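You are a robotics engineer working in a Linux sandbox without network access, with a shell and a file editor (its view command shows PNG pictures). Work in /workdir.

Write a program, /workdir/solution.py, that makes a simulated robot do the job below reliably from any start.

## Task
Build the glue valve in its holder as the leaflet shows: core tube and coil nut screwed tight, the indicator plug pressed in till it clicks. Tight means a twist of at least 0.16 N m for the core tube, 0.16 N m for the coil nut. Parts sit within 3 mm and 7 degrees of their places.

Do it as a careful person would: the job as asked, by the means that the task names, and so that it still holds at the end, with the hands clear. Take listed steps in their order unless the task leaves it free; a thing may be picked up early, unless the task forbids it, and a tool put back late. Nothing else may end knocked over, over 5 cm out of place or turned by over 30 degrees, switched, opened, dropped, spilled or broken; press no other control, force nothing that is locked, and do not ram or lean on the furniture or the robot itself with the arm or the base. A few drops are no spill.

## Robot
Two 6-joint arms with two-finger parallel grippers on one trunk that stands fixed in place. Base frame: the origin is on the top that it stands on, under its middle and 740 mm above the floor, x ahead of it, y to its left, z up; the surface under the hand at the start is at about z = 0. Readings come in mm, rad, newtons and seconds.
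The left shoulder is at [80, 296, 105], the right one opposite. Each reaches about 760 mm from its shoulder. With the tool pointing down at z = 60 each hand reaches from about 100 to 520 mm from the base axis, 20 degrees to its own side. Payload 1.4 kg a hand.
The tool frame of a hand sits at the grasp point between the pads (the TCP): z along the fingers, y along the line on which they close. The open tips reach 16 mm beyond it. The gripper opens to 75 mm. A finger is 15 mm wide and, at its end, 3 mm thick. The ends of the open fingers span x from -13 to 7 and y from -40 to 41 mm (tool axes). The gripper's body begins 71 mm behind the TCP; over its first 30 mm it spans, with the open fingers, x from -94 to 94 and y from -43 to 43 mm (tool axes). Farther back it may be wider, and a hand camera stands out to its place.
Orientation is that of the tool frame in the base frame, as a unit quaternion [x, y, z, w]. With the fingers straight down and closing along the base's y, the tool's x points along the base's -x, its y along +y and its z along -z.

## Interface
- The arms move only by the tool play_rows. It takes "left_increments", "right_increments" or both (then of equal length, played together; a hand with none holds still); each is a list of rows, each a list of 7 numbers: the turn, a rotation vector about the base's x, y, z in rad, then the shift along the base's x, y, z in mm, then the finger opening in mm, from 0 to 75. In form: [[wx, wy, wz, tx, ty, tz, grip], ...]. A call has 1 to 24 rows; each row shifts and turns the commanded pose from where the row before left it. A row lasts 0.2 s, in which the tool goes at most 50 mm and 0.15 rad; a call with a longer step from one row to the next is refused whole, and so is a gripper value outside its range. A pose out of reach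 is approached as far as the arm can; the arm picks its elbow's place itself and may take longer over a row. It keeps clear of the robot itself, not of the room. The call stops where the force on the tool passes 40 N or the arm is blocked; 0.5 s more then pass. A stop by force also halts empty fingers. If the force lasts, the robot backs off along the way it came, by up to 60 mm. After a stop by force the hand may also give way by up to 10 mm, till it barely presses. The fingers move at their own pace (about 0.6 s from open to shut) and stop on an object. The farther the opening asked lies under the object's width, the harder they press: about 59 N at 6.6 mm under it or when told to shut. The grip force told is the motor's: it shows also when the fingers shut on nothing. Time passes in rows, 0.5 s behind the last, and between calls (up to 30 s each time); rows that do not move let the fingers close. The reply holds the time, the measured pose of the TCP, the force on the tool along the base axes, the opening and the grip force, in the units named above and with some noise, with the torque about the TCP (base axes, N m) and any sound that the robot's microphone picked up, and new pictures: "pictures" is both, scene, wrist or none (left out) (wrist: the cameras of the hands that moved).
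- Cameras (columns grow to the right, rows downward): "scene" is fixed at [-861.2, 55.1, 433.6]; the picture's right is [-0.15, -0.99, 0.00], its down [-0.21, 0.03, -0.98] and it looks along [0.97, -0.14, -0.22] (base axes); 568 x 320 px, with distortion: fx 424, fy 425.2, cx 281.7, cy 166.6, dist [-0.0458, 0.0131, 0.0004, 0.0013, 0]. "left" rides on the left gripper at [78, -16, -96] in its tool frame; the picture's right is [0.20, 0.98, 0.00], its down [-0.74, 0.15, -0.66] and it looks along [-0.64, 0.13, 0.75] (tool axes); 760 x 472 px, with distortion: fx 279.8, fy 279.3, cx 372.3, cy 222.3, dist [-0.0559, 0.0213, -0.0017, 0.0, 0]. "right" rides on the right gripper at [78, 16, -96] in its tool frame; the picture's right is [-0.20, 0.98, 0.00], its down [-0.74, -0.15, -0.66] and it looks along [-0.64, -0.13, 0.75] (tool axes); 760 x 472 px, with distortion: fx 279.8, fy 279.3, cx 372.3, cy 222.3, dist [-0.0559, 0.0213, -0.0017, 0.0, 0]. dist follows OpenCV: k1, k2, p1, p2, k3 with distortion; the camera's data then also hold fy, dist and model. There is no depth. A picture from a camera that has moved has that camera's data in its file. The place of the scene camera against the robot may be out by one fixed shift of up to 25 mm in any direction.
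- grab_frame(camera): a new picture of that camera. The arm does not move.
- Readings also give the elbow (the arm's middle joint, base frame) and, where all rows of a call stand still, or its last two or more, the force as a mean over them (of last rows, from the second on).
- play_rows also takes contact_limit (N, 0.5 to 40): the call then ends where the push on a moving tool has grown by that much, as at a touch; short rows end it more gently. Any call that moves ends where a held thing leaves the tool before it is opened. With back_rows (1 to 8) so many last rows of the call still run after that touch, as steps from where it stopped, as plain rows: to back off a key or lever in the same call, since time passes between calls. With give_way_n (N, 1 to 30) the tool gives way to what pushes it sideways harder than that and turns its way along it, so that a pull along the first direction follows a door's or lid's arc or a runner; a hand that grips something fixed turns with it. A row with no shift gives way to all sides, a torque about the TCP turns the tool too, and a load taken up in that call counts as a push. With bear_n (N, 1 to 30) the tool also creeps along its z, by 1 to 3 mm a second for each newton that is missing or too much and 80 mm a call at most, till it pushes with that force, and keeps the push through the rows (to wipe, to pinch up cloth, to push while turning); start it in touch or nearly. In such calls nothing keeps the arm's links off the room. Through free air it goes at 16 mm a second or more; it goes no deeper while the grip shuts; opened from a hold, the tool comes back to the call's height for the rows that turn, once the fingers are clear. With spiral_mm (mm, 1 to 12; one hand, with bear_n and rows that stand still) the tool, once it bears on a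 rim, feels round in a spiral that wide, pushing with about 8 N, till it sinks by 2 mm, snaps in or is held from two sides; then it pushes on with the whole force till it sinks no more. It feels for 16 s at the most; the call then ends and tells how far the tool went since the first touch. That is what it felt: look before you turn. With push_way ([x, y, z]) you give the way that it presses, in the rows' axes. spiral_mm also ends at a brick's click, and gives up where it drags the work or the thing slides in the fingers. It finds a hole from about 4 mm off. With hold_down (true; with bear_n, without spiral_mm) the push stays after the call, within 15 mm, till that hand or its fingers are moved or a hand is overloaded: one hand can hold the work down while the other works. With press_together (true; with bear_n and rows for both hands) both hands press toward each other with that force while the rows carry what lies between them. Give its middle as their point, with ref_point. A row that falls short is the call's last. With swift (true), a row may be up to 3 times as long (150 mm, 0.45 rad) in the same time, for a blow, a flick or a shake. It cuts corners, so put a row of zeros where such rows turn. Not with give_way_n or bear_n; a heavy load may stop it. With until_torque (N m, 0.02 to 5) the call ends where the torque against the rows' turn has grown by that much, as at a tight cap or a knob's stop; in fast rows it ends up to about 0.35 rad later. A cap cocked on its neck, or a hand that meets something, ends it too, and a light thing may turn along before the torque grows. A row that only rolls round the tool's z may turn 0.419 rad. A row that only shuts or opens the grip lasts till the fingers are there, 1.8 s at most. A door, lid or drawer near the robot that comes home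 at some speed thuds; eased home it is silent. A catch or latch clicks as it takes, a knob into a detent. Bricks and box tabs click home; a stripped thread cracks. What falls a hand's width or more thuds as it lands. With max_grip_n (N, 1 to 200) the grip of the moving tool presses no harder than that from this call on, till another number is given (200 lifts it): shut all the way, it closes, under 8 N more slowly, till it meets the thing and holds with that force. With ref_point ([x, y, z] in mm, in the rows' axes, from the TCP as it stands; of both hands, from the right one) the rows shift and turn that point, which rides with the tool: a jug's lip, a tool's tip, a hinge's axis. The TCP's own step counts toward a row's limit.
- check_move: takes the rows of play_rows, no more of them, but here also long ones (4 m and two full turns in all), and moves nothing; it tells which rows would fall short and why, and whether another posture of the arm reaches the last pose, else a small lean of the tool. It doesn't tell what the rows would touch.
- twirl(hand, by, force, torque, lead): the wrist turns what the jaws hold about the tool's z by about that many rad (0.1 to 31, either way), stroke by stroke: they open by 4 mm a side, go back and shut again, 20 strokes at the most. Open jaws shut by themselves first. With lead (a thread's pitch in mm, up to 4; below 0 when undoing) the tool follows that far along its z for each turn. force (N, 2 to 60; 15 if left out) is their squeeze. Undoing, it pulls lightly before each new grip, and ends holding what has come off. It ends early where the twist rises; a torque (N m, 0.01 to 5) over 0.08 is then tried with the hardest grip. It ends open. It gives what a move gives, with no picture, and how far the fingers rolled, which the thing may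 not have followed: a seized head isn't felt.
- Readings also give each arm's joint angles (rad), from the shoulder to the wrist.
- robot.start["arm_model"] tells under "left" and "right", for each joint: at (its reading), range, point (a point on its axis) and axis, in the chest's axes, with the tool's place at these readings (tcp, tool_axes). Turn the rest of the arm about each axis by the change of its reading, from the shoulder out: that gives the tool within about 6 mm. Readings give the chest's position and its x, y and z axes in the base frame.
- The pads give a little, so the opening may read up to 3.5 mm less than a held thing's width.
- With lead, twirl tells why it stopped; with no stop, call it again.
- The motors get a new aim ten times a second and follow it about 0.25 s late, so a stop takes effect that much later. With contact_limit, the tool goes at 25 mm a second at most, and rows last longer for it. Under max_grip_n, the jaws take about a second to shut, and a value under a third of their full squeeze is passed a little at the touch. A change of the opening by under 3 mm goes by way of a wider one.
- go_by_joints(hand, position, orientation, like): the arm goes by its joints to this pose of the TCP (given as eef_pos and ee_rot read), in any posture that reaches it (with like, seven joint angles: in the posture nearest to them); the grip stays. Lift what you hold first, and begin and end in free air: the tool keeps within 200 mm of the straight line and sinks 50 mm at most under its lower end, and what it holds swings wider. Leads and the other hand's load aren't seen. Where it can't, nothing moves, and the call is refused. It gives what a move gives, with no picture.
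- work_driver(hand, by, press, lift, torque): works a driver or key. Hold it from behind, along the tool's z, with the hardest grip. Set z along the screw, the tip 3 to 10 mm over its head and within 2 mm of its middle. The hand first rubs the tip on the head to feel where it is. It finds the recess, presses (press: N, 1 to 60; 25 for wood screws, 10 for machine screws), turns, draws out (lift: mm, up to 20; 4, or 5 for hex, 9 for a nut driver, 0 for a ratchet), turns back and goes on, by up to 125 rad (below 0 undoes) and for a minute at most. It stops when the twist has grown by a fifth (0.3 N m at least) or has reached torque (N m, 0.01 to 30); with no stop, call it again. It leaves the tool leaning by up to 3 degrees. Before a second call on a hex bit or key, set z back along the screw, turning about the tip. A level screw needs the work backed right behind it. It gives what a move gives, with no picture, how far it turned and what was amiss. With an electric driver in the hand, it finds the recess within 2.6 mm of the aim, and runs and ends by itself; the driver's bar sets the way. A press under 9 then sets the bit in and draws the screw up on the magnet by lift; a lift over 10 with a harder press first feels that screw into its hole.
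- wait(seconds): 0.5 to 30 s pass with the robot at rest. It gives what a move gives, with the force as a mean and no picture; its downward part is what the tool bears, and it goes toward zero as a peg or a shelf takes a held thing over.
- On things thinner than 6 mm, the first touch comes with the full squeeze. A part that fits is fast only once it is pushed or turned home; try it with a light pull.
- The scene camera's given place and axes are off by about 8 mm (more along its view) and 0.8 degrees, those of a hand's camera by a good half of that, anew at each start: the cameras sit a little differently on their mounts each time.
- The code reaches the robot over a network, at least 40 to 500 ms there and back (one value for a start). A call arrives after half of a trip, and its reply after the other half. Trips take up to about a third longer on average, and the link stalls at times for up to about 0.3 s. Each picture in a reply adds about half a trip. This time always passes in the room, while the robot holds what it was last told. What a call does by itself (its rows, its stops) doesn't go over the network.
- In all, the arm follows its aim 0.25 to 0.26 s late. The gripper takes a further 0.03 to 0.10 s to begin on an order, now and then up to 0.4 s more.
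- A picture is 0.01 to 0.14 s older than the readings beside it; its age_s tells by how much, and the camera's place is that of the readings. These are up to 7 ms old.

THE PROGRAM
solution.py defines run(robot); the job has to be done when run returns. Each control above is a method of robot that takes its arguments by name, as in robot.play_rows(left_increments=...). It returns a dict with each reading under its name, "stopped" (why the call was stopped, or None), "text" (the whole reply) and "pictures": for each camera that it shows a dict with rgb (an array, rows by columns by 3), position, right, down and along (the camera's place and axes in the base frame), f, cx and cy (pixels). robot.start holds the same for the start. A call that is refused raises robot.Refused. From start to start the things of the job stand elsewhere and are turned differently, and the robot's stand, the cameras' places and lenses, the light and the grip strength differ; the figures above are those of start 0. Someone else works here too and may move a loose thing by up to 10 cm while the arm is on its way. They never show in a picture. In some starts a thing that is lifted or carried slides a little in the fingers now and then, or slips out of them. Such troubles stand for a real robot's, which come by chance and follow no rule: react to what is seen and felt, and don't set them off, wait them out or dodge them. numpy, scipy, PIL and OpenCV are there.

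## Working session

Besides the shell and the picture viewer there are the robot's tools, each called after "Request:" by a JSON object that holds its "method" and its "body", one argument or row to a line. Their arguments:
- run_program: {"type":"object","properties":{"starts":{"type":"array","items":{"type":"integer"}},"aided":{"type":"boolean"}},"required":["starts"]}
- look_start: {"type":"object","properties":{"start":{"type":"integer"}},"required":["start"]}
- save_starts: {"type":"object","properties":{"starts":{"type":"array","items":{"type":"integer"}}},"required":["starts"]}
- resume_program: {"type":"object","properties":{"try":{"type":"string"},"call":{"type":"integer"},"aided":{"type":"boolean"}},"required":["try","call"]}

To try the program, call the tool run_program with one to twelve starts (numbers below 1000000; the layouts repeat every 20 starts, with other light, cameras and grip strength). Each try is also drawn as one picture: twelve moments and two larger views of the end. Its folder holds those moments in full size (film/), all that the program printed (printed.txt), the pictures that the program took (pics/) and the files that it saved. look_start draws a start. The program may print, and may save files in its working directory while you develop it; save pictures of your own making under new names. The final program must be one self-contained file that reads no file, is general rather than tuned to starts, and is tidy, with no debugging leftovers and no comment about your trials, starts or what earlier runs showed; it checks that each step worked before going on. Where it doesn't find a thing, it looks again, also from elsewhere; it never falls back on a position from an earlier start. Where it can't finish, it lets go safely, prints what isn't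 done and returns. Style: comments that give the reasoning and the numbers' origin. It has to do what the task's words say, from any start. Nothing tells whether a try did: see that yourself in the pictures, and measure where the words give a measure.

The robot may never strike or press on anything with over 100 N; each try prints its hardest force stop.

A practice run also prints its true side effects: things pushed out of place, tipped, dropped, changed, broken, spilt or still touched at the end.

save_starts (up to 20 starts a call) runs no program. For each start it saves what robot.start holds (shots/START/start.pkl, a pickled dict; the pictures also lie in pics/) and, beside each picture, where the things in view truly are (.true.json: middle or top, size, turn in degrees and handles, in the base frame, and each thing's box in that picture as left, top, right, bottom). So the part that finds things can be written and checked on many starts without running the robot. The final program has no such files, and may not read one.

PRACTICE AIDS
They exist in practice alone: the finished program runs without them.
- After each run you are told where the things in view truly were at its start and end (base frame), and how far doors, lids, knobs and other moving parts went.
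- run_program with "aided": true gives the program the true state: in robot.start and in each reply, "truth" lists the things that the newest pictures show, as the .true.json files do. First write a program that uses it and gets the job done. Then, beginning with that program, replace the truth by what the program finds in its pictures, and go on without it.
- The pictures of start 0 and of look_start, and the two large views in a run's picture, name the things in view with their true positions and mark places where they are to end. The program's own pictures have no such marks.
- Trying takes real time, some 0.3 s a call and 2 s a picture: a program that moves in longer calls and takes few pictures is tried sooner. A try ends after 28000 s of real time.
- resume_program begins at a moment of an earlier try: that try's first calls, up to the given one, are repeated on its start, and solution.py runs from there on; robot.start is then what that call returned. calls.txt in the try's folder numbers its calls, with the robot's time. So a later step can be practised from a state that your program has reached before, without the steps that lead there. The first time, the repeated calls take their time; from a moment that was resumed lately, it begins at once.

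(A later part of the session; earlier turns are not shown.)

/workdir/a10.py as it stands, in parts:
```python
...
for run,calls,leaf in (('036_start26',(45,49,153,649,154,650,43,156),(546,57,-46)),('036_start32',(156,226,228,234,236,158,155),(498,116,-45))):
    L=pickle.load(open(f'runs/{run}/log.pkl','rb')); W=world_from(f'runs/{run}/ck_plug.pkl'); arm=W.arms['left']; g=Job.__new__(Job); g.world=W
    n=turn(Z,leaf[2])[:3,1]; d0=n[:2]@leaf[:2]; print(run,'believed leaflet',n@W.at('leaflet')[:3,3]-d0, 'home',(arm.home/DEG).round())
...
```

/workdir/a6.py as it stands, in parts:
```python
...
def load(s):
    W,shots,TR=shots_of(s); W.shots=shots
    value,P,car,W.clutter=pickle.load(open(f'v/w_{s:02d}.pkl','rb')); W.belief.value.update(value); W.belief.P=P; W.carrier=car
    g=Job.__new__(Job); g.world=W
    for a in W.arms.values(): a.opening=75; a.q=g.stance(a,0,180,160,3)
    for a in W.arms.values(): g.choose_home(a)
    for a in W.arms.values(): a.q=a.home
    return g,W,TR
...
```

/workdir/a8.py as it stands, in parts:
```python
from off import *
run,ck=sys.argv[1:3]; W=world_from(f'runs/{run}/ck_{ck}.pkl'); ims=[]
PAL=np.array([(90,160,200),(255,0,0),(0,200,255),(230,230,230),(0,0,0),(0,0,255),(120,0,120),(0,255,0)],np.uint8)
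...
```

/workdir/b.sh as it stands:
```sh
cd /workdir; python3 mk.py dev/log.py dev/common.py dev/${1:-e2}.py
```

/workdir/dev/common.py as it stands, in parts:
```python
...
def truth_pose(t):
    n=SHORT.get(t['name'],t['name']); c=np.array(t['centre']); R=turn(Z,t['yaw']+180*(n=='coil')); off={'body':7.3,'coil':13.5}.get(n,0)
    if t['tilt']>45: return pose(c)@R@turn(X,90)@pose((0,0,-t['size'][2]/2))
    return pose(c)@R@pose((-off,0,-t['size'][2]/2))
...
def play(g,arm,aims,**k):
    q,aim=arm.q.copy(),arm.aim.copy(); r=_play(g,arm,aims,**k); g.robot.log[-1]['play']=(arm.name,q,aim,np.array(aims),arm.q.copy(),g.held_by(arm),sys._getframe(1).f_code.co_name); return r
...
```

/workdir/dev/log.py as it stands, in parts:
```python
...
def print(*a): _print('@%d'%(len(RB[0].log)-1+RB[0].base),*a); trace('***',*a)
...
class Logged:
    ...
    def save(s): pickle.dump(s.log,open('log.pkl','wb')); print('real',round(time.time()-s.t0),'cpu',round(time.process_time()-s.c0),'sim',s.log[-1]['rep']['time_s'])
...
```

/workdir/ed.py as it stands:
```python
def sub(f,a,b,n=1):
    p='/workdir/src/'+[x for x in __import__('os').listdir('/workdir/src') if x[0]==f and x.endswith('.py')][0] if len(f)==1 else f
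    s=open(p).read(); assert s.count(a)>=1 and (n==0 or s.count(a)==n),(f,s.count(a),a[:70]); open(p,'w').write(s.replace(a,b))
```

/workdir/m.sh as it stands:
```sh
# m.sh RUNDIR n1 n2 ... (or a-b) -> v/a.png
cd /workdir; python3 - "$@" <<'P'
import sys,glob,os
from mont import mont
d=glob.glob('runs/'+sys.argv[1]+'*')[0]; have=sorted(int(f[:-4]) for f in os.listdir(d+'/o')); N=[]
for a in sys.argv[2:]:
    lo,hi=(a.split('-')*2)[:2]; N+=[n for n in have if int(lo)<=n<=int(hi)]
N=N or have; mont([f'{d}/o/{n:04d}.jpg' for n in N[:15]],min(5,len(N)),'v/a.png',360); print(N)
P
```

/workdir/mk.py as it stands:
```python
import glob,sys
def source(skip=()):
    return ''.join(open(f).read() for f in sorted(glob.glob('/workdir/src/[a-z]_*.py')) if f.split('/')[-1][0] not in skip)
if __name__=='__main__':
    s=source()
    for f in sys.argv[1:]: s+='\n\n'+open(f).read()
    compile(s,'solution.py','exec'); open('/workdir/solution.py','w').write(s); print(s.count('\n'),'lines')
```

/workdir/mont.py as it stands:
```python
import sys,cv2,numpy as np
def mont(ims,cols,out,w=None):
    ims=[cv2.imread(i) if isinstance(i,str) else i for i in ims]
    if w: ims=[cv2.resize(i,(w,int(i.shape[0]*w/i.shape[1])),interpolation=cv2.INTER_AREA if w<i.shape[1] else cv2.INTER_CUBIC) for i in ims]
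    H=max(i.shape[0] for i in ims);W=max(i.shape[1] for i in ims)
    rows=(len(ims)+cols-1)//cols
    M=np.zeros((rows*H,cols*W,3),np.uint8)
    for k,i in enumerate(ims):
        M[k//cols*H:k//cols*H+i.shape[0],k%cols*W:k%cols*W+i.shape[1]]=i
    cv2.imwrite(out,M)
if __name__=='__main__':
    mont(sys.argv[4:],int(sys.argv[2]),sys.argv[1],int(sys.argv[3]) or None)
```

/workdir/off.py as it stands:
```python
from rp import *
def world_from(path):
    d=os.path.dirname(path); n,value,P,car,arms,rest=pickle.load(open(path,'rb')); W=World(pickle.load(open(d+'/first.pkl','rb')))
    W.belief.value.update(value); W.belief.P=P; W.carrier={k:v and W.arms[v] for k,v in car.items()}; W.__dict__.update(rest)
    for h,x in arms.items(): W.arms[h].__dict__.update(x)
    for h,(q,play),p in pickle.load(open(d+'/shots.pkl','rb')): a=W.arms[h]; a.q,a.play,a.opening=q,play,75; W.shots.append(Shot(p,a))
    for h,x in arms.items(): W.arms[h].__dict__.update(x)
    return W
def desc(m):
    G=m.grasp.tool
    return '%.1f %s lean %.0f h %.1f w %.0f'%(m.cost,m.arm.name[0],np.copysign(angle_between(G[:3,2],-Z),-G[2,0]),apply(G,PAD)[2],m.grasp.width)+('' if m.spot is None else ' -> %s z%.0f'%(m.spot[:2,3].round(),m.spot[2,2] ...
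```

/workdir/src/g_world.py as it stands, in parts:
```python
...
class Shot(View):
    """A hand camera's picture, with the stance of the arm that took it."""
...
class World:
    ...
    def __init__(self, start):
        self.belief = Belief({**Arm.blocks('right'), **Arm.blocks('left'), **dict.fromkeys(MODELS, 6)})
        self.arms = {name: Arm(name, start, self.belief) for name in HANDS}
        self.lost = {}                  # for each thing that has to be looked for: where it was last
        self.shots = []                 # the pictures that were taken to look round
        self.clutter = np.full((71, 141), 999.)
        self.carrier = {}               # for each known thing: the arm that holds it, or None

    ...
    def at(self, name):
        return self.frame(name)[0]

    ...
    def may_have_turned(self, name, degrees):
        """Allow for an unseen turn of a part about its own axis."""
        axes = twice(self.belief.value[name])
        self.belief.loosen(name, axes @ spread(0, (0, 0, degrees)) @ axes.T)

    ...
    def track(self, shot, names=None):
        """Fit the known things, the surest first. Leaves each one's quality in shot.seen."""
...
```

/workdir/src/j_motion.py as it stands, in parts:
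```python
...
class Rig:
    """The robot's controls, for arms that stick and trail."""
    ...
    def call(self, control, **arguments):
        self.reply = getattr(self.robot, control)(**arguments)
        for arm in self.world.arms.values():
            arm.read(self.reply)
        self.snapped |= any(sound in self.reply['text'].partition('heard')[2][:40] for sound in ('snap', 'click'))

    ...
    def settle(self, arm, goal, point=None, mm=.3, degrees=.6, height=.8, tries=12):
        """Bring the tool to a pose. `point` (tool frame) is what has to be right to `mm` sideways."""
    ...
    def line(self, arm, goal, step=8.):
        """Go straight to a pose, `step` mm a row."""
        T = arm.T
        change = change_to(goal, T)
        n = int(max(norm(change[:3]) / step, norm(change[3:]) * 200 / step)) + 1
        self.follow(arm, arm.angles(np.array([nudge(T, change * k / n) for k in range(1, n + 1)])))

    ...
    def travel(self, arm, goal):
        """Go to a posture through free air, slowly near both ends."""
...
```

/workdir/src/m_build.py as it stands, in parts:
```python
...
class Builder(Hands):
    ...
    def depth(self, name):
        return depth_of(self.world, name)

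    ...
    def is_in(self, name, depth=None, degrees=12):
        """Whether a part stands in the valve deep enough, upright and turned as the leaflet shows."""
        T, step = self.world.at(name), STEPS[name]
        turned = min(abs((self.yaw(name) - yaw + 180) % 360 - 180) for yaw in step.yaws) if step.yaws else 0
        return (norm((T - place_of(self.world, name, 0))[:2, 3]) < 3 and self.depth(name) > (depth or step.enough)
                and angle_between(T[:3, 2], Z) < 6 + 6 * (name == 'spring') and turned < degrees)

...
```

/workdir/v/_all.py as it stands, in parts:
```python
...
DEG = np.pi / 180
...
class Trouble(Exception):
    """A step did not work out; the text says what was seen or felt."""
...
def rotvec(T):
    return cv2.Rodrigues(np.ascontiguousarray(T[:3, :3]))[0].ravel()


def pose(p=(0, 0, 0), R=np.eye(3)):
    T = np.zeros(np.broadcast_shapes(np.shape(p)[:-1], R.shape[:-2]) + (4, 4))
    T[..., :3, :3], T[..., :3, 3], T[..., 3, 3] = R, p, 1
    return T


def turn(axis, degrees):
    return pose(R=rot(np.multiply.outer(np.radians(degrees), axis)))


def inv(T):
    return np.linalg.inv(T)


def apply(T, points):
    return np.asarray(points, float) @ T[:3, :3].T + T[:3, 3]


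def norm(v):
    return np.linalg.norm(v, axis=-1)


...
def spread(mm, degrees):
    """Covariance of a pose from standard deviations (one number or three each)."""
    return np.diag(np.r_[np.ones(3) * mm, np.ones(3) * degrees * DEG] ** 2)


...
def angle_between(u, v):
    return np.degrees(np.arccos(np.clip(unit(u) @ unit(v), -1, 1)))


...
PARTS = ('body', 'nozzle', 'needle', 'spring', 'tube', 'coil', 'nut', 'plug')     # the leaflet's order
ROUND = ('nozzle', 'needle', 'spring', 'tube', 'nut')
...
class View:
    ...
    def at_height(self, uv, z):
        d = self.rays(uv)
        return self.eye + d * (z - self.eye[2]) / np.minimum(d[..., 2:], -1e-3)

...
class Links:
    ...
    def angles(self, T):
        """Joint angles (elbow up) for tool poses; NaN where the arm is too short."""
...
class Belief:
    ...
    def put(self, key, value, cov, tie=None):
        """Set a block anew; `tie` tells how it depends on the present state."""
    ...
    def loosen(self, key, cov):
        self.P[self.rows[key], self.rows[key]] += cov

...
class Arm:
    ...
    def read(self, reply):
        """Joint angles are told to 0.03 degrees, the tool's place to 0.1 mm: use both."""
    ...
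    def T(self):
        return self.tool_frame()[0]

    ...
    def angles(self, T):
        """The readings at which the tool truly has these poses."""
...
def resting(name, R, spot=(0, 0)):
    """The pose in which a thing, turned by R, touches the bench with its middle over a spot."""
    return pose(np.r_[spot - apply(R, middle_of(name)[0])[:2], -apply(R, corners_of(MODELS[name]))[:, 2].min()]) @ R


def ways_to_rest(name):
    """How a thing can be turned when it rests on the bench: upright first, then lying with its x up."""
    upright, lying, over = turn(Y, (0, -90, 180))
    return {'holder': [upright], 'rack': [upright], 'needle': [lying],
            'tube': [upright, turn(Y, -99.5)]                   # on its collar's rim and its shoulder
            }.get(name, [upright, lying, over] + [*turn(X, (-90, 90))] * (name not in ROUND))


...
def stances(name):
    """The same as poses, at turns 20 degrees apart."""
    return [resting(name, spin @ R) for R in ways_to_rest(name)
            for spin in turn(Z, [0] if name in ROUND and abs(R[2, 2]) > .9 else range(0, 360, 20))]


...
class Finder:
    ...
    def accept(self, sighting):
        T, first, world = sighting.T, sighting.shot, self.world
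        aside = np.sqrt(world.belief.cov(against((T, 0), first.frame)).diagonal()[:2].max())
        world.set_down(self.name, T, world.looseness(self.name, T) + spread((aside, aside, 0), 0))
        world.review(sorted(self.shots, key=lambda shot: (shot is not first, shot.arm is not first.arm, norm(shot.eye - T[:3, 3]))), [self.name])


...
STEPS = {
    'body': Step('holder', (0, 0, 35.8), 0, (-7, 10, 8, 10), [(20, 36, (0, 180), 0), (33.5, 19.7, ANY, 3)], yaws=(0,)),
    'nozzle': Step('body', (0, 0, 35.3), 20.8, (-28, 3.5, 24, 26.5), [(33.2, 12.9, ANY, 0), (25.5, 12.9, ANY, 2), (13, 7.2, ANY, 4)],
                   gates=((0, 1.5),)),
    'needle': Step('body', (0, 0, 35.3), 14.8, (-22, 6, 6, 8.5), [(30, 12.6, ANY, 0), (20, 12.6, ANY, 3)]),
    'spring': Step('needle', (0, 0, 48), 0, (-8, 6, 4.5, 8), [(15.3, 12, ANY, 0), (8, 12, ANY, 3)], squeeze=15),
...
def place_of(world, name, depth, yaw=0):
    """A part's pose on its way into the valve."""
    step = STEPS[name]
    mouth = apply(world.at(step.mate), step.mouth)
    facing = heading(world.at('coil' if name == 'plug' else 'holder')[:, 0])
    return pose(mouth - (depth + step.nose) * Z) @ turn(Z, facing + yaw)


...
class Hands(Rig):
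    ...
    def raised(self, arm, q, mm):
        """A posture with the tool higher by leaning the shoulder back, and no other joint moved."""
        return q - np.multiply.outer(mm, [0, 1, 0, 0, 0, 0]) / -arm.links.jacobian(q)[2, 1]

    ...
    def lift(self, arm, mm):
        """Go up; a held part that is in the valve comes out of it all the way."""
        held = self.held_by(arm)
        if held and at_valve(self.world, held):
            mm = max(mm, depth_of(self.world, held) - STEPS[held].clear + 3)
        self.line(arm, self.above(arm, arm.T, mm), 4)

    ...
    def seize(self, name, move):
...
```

```bash
cd /workdir && python3 - <<'E'
from ed import sub
sub('m', '''            if norm(rotvec(over() @ inv(arm.T))) > 12 * DEG:        # such a turn, here, would lever the valve
                raise Trouble('the %s has turned in the fingers' % name)
''', '')
sub('j', '''            if k == tries:
                return False
''', '''            if k == tries:
                return False
            if not np.isfinite(goal).all() or norm(miss[3:]) * degrees > 14:
                raise Trouble('the %s hand would have to swing too far so close to things' % arm.name)
''')
sub('m', '''            try:
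                for _ in range(2):
                    self.settle(move.arm, self.goal''', '''            try:
                if not self.is_in(name):
                    self.line(move.arm, self.goal(name, self.depth(name), 180), 4)
                for _ in range(2):
                    self.settle(move.arm, self.goal''')
sub('n', '''        world, step, failed, trouble = self.world, STEPS[name], [], None
        for built in PARTS[:PARTS.index(name)]:     # the valve has play in its holder
            if built in world.carrier:
                world.belief.loosen(built, spread(.15, .15))
        if name == 'plug':
            world.may_have_turned('coil', 3)
        for _ in range(12):
            try:
''', '''        world, step, failed, trouble = self.world, STEPS[name], [], None
        if name == 'plug':
            world.may_have_turned('coil', 3)
        for _ in range(12):
            for built in PARTS[:PARTS.index(name)]:     # the valve has play in its holder
                world.belief.loosen(built, spread(.15, .15))
            try:
''')
sub('n', '''            except (Trouble, self.robot.Refused) as error:
                print(trouble := '%s: %s' % (name, error))
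''', '''            except self.setbacks as error:
                print(trouble := '%s: %s' % (name, error))
                if (searches := searches + isinstance(error, NotFound)) == 3:
                    break
''')
sub('n', "world, step, failed, trouble = self.world, STEPS[name], [], None", "world, step, failed, trouble, searches = self.world, STEPS[name], [], None, 0")
sub('n', "except (Trouble, robot.Refused) as trouble:", "except job.setbacks as trouble:")
sub('n', "with contextlib.suppress(Trouble, robot.Refused):", "with contextlib.suppress(*job.setbacks):")
sub('l', "raise Trouble('the %s is not to be found' % name)", "raise NotFound('the %s is not to be found' % name)")
sub('a', '''    """A step did not work out; the text says what was seen or felt."""
''', '''    """A step did not work out; the text says what was seen or felt."""


class NotFound(Trouble):
    """A whole search has not shown a thing."""
''')
sub('j', '''        self.snapped, self.recent = False, []
''', '''        self.snapped, self.recent = False, []
        self.setbacks = Trouble, robot.Refused, ValueError, cv2.error       # the last two: a fit or a pose with no solution
''')
E
cat >> dev/common.py <<'E'
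_Rinit=Rig.__init__
def Rinit(g,robot): _Rinit(g,robot); g.setbacks=g.setbacks[:2]
Rig.__init__=Rinit
E
cat > dev/e5.py <<'E'
# practice only: the fingers let a part fall once, at the lift or on the way, to try the recovery
LIMIT[0]=2600
DROPPED=set(); _take=Hands.take; _travel=Rig.travel
def drop(g,arm,name):
    DROPPED.add(name); print('DROP',name,g.world.at(name)[:3,3].round())
    g.call('play_rows',**{arm.name+'_increments':[[0,0,0,0,0,0,float(min(arm.opening+10,75))]]}); g.play(arm,[arm.aim])
def take(g,name,move):
    if name in DROPPED or name not in VICTIMS: return _take(g,name,move)
    g.seize(name,move); g.lift(move.arm,30)
    if LUCK.random()<.3:
        q=move.arm.q; T=place_of(g.world,name,-60)@inv(g.world.belief.value[name]); goal=move.arm.angles(T)
        goal=g.raised(move.arm,q,40); goal[0]+=LUCK.uniform(-.08,.08); g.travel(move.arm,goal)
    drop(g,move.arm,name)
Hands.take=take
_run=run
def run(robot):
    global LUCK,VICTIMS
    LUCK=np.random.default_rng(int(robot.start['pictures']['left']['rgb'].sum())); VICTIMS=set(LUCK.choice(PARTS,4,replace=False))
    R=Logged(robot); pickle.dump(R.start,open('first.pkl','wb'))
    try: _run(R)
    except Exception: print(traceback.format_exc()[-900:])
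    R.save()
E
cat > a18.py <<'E'
# replay the slip search on logged pictures: RUN ck call...
from off import *
run,ck=sys.argv[1:3]; L=pickle.load(open(f'runs/{run}/log.pkl','rb'))
for n in map(int,sys.argv[3:]):
    W=world_from(f'runs/{run}/ck_{ck}.pkl'); k=max(i for i in range(n) if 'world' in L[i]); value,car=L[k]['world'][:2]
    W.belief.value.update(value); W.carrier={a:b and W.arms[b] for a,b in car.items()}; arm=W.carrier[ck]
    W.belief.P*=.05; W.belief.put(ck,value[ck],spread(.3,.5))
    for a in W.arms.values(): a.read(L[n]['rep'])
    p=dict(L[n]['rep']['pictures'][arm.name]); p['rgb']=cv2.imdecode(p['rgb'],1); sh=Shot(p,arm); T0=W.at(ck); t=time.time(); W.track(sh); T=W.at(ck)
    print(n,T0[:3,3].round(1),T[:3,3].round(1),'tilt',round(angle_between(T[:3,2],Z),1),{k:round(v.quality,2) for k,v in sh.seen.items()},round(time.time()-t,1))
E
python3 a18.py 038_start50 tube 370; python3 a18.py 038_start45 nozzle 120;  python3 a18.py 038_start46 needle 175
```

```text
370 [304.5 -89.3  29.5] [303.7 -88.9  13.5] tilt 0.6 {'holder': np.float64(0.54), 'tube': np.float64(0.59), 'body': np.float64(0.33), 'coil': np.float64(0.64)} 0.6
120 [325.4  31.2  35.8] [324.7  30.3  36.1] tilt 1.3 {'holder': np.float64(0.62), 'nozzle': np.float64(0.34), 'body': np.float64(0.53), 'tube': np.float64(0.49), 'nut': np.float64(0.51), 'needle': np.float64(0.26), 'coil': np.float64(0.24)} 0.2
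175 [ 476.5 -169.7   37.3] [ 477.3 -169.    37.2] tilt 87.8 {'holder': np.float64(0.81), 'needle': np.float64(0.2), 'body': np.float64(0.58), 'coil': np.float64(0.63)} 0.4
```

```bash
cd /workdir && ./m.sh 038_start46 160-190; grep -E 'needle' runs/038_start46/trace.txt | cut -c1-170 | head -14
```

```text
[163, 166, 170, 173, 175, 177, 181, 184, 188]
find needle 12 (np.float64(0.38), np.int64(3), array([ 453., -161.,    6.]), np.float64(0.0)) ([458.0, -165.0, 11.0], 110)
CHECKPOINT needle 159
*** plan needle 15.0 right lean -90.0 at [ 474. -171.    6.] [ 396. -301.    6.]
163 r expect needle hol=0.77/2.2 nee=0.38/1.5 |  z 5.9 tilt 87.3 | true [458, -165, 11] foot -4 tilt 110 yaw 67
166 r expect needle hol=0.82/2.7 nee=0.37/0.8 |  z 5.8 tilt 87.4 | true [458, -165, 11] foot -4 tilt 110 yaw 67
170 r expect needle hol=0.79/2.0 nee=0.31/0.3 |  z 5.9 tilt 87.4 | true [458, -165, 11] foot -4 tilt 110 yaw 67
173 r seize needle hol=0.79/1.7 nee=0.22/0.3 |  z 5.9 tilt 87.4 | true [458, -166, 11] foot -4 tilt 109 yaw 63
175 r expect needle hol=0.82/2.2 nee=0.19/0.3 |  z 37.0 tilt 87.9 | true [460, -165, 42] foot 26 tilt 109 yaw 64
*** needle: the needle is not seen where it was
177 r recover needle hol=0.81/1.6 nee=0.16/0.3 |  z 65.4 tilt 88.4 | true [460, -165, 70] foot 55 tilt 109 yaw 64
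181 r put_down needle hol=0.74/1.3 nee=0.17/0.2 |  z 18.9 tilt 90.0 | true [312, -307, 22] foot 7 tilt 107 yaw 83
184 r put_down needle hol=0.76/1.6 nee=0.19/0.2 |  z 6.8 tilt 89.9 | true [312, -307, 11] foot -5 tilt 107 yaw 83
188 r put_down needle hol=0.77/0.7 nee=0.32/0.8 |  z 7.0 tilt 89.9 | true [310, -305, 6] foot 0 tilt 90 yaw 89
find needle 1 (np.float64(0.45), np.int64(1), array([ 305., -303.,    6.]), np.float64(0.0)) ([310.0, -305.0, 6.0], 90)
```

View /workdir/v/a.png

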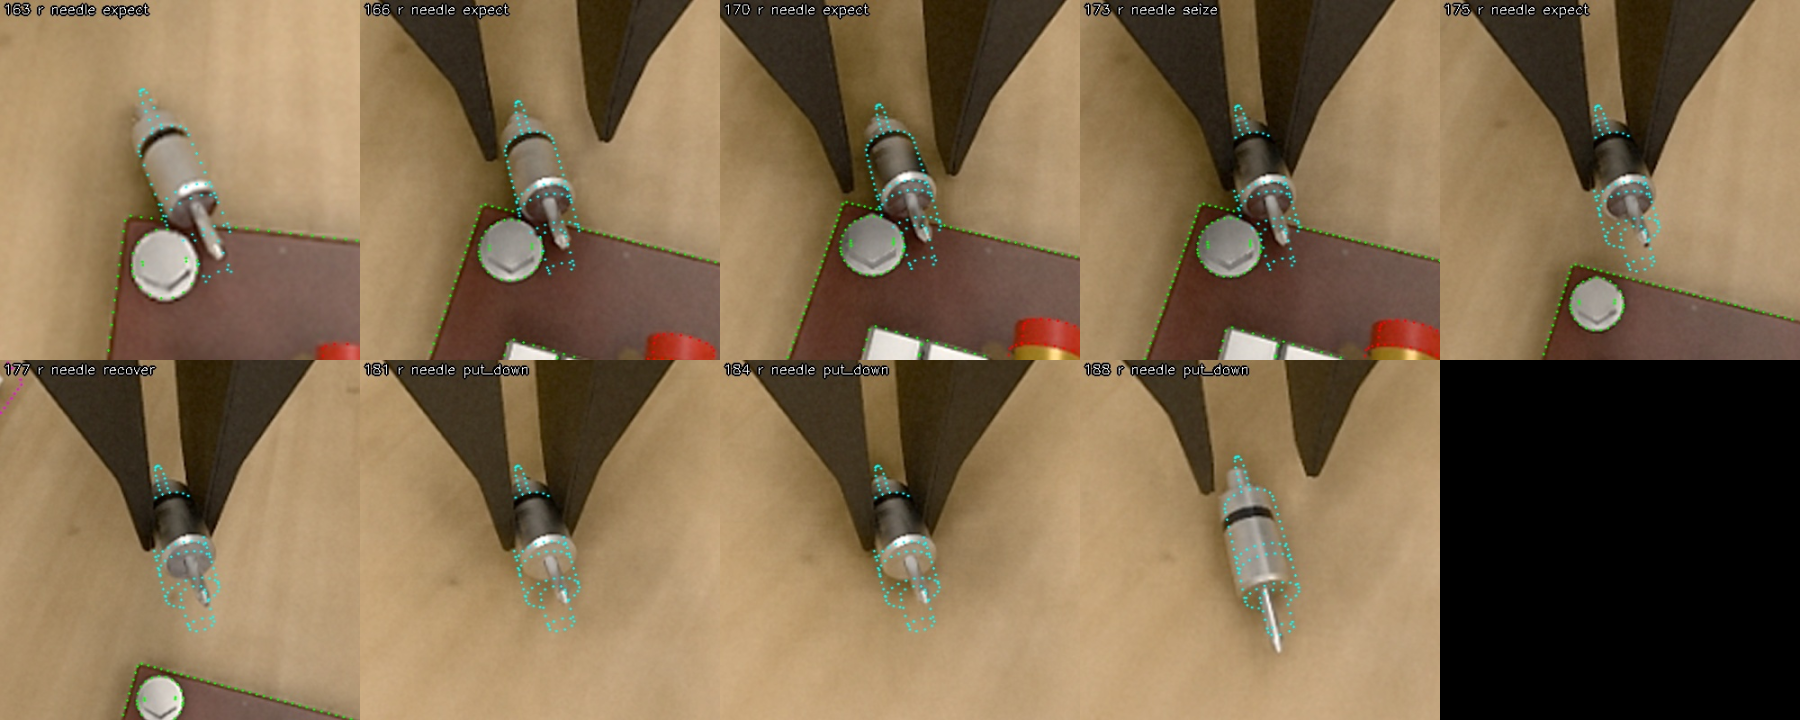

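```bash
cd /workdir && cat a15.py; ls -d runs/03[3-8]_start{6,9,26,46,49,10,30,50} 2>/dev/null
```

```text
from off import *
import rp
from multiprocessing import Pool
def one(run):
    cv2.setNumThreads(1)
    L=pickle.load(open(f'{run}/log.pkl','rb'))[:60]; first=pickle.load(open(f'{run}/first.pkl','rb')); W=World(first); P={h:[] for h in HANDS}; TR={}
    for e in L[1:]:
        r=e['rep']
        for t in r.get('truth') or []: TR.setdefault(SHORT.get(t['name'],t['name']),t)
        for a in W.arms.values(): a.read(r)
        for h,p in r.get('pictures',{}).items():
            if len(P[h])<6: p={**p,'rgb':cv2.imdecode(p['rgb'],1)}; P[h].append(p); W.shots.append(Shot(p,W.arms[h]))
        if len(W.shots)==12: break
    for h in HANDS: W.learn_camera(W.arms[h],P[h])
    out=run[5:]+':'
    for n in ['holder',*(sys.argv[2].split(',') if len(sys.argv)>2 else LOOSE)]:
        F=Finder(W,n,W.shots,*(((350,0),450) if n=='holder' else (W.at('holder')[:2,3],450)))
        if not (B:=F.best()): out+=f' {n} NONE'; continue
        ok=B.views>1 and B.usual
        if ok: F.accept(B)
        if n=='holder': W.set_down('leaflet',find_leaflet(W),spread(1,1)); continue
        e=norm(apply(W.at(n) if ok else B.T,F.middle)-TR[n]['centre']) if n in TR else 999
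        out+=f' {n[:4]}{B.views}'+('' if ok else '?')+(f'({B.merit:.1f})' if B.merit<.6 else '')+(f' BAD({e:.0f})' if e>20 else '')
    print(out,flush=True)
if __name__=='__main__': Pool(2).map(one,sorted(glob.glob('runs/'+sys.argv[1])),1)
runs/033_start6
runs/034_start10
runs/034_start6
runs/034_start9
runs/036_start26
runs/036_start30
runs/038_start46
runs/038_start49
runs/038_start50
```

```bash
cd /workdir && python3 - <<'E'
from ed import sub
sub('a15.py', "e=norm(apply(W.at(n) if ok else B.T,F.middle)-TR[n]['centre']) if n in TR else 999", """e=norm(apply(W.at(n) if ok else B.T,F.middle)-TR[n]['centre']) if n in TR else 999
        if n=='needle' and n in TR:
            if not ok: F.accept(B)
            out+=f" [{angle_between(W.at(n)[:3,2],truth_pose(TR[n])[:3,2]):.0f} deg {norm(apply(W.at(n),F.middle)-TR[n]['centre']):.0f} mm {B.merit:.2f}]\"""")
E
for g in '03[346]_start*6' '034_start9' '038_start4[69]'; do python3 a15.py "$g" rack,needle; done
python3 - <<'E'
from ed import sub
sub('h', '''def stances(name):
    """The same as poses, at turns 20 degrees apart."""
    return [resting(name, spin @ R) for R in ways_to_rest(name)
            for spin in turn(Z, [0] if name in ROUND and abs(R[2, 2]) > .9 else range(0, 360, 20))]
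''', '''def stances(name, lean=0):
    """The same as poses, at turns 20 degrees apart; with `lean`, the lying ones with an end propped up."""
    return [resting(name, spin @ turn(Y, lean) @ R) for R in ways_to_rest(name) if not lean or abs(R[2, 2]) < .5
            for spin in turn(Z, [0] if name in ROUND and abs(R[2, 2]) > .9 else range(0, 360, 20))]
''')
sub('h', '''                on_plate = self.name in PARTS and (abs(apply(inv(self.world.at('holder')), spot)[:2]) < (62, 44)).all()
                for floor in (0, 8)[:1 + on_plate]:
                    poses = [pose(shot.at_height(centre, m[2] + floor) - m) @ T for T in stances(self.name) for m in [apply(T, self.middle)]
''', '''                # On the holder's plate a part is 8 mm higher; across its edge a round one leans.
                outside = (abs(apply(inv(self.world.at('holder')), spot)[:2]) - (62, 44)).max() if self.name in PARTS else 99
                for floor, lean in [(0, 0)] + [(8, 0)] * int(outside < 0) + [(0, 17), (0, -17)] * int(abs(outside) < 25 and self.name in ROUND):
                    poses = [pose(shot.at_height(centre, m[2] + floor) - m) @ T for T in stances(self.name, lean) for m in [apply(T, self.middle)]
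''')
E
echo; for g in '03[346]_start*6' '034_start9' '038_start4[69]'; do python3 a15.py "$g" rack,needle; done
```

```text
034_start6: rack3 [23 deg 16 mm 0.81] need3
033_start6: rack3 [20 deg 7 mm 0.82] need3
036_start26: rack3 [20 deg 9 mm 0.72] need2
034_start9: rack3 [6 deg 18 mm 1.22] need3
038_start49: rack3 [15 deg 14 mm 1.02] need3
038_start46: rack3 [159 deg 17 mm 0.30] need2(0.3)

033_start6: rack3 [8 deg 10 mm 1.19] need3?
034_start6: rack3 [10 deg 10 mm 1.02] need3?
036_start26: rack3 [8 deg 12 mm 0.77] need3?
034_start9: rack3 [6 deg 18 mm 1.22] need3
038_start49: rack3 [19 deg 19 mm 0.82] need3?
038_start46: rack3 [139 deg 21 mm 0.20] need2?(0.2) BAD(21)
```

```bash
cd /workdir && ./b.sh e5 && rm -rf v/src_039 && cp -r src v/src_039
```

```text
2320 lines
```

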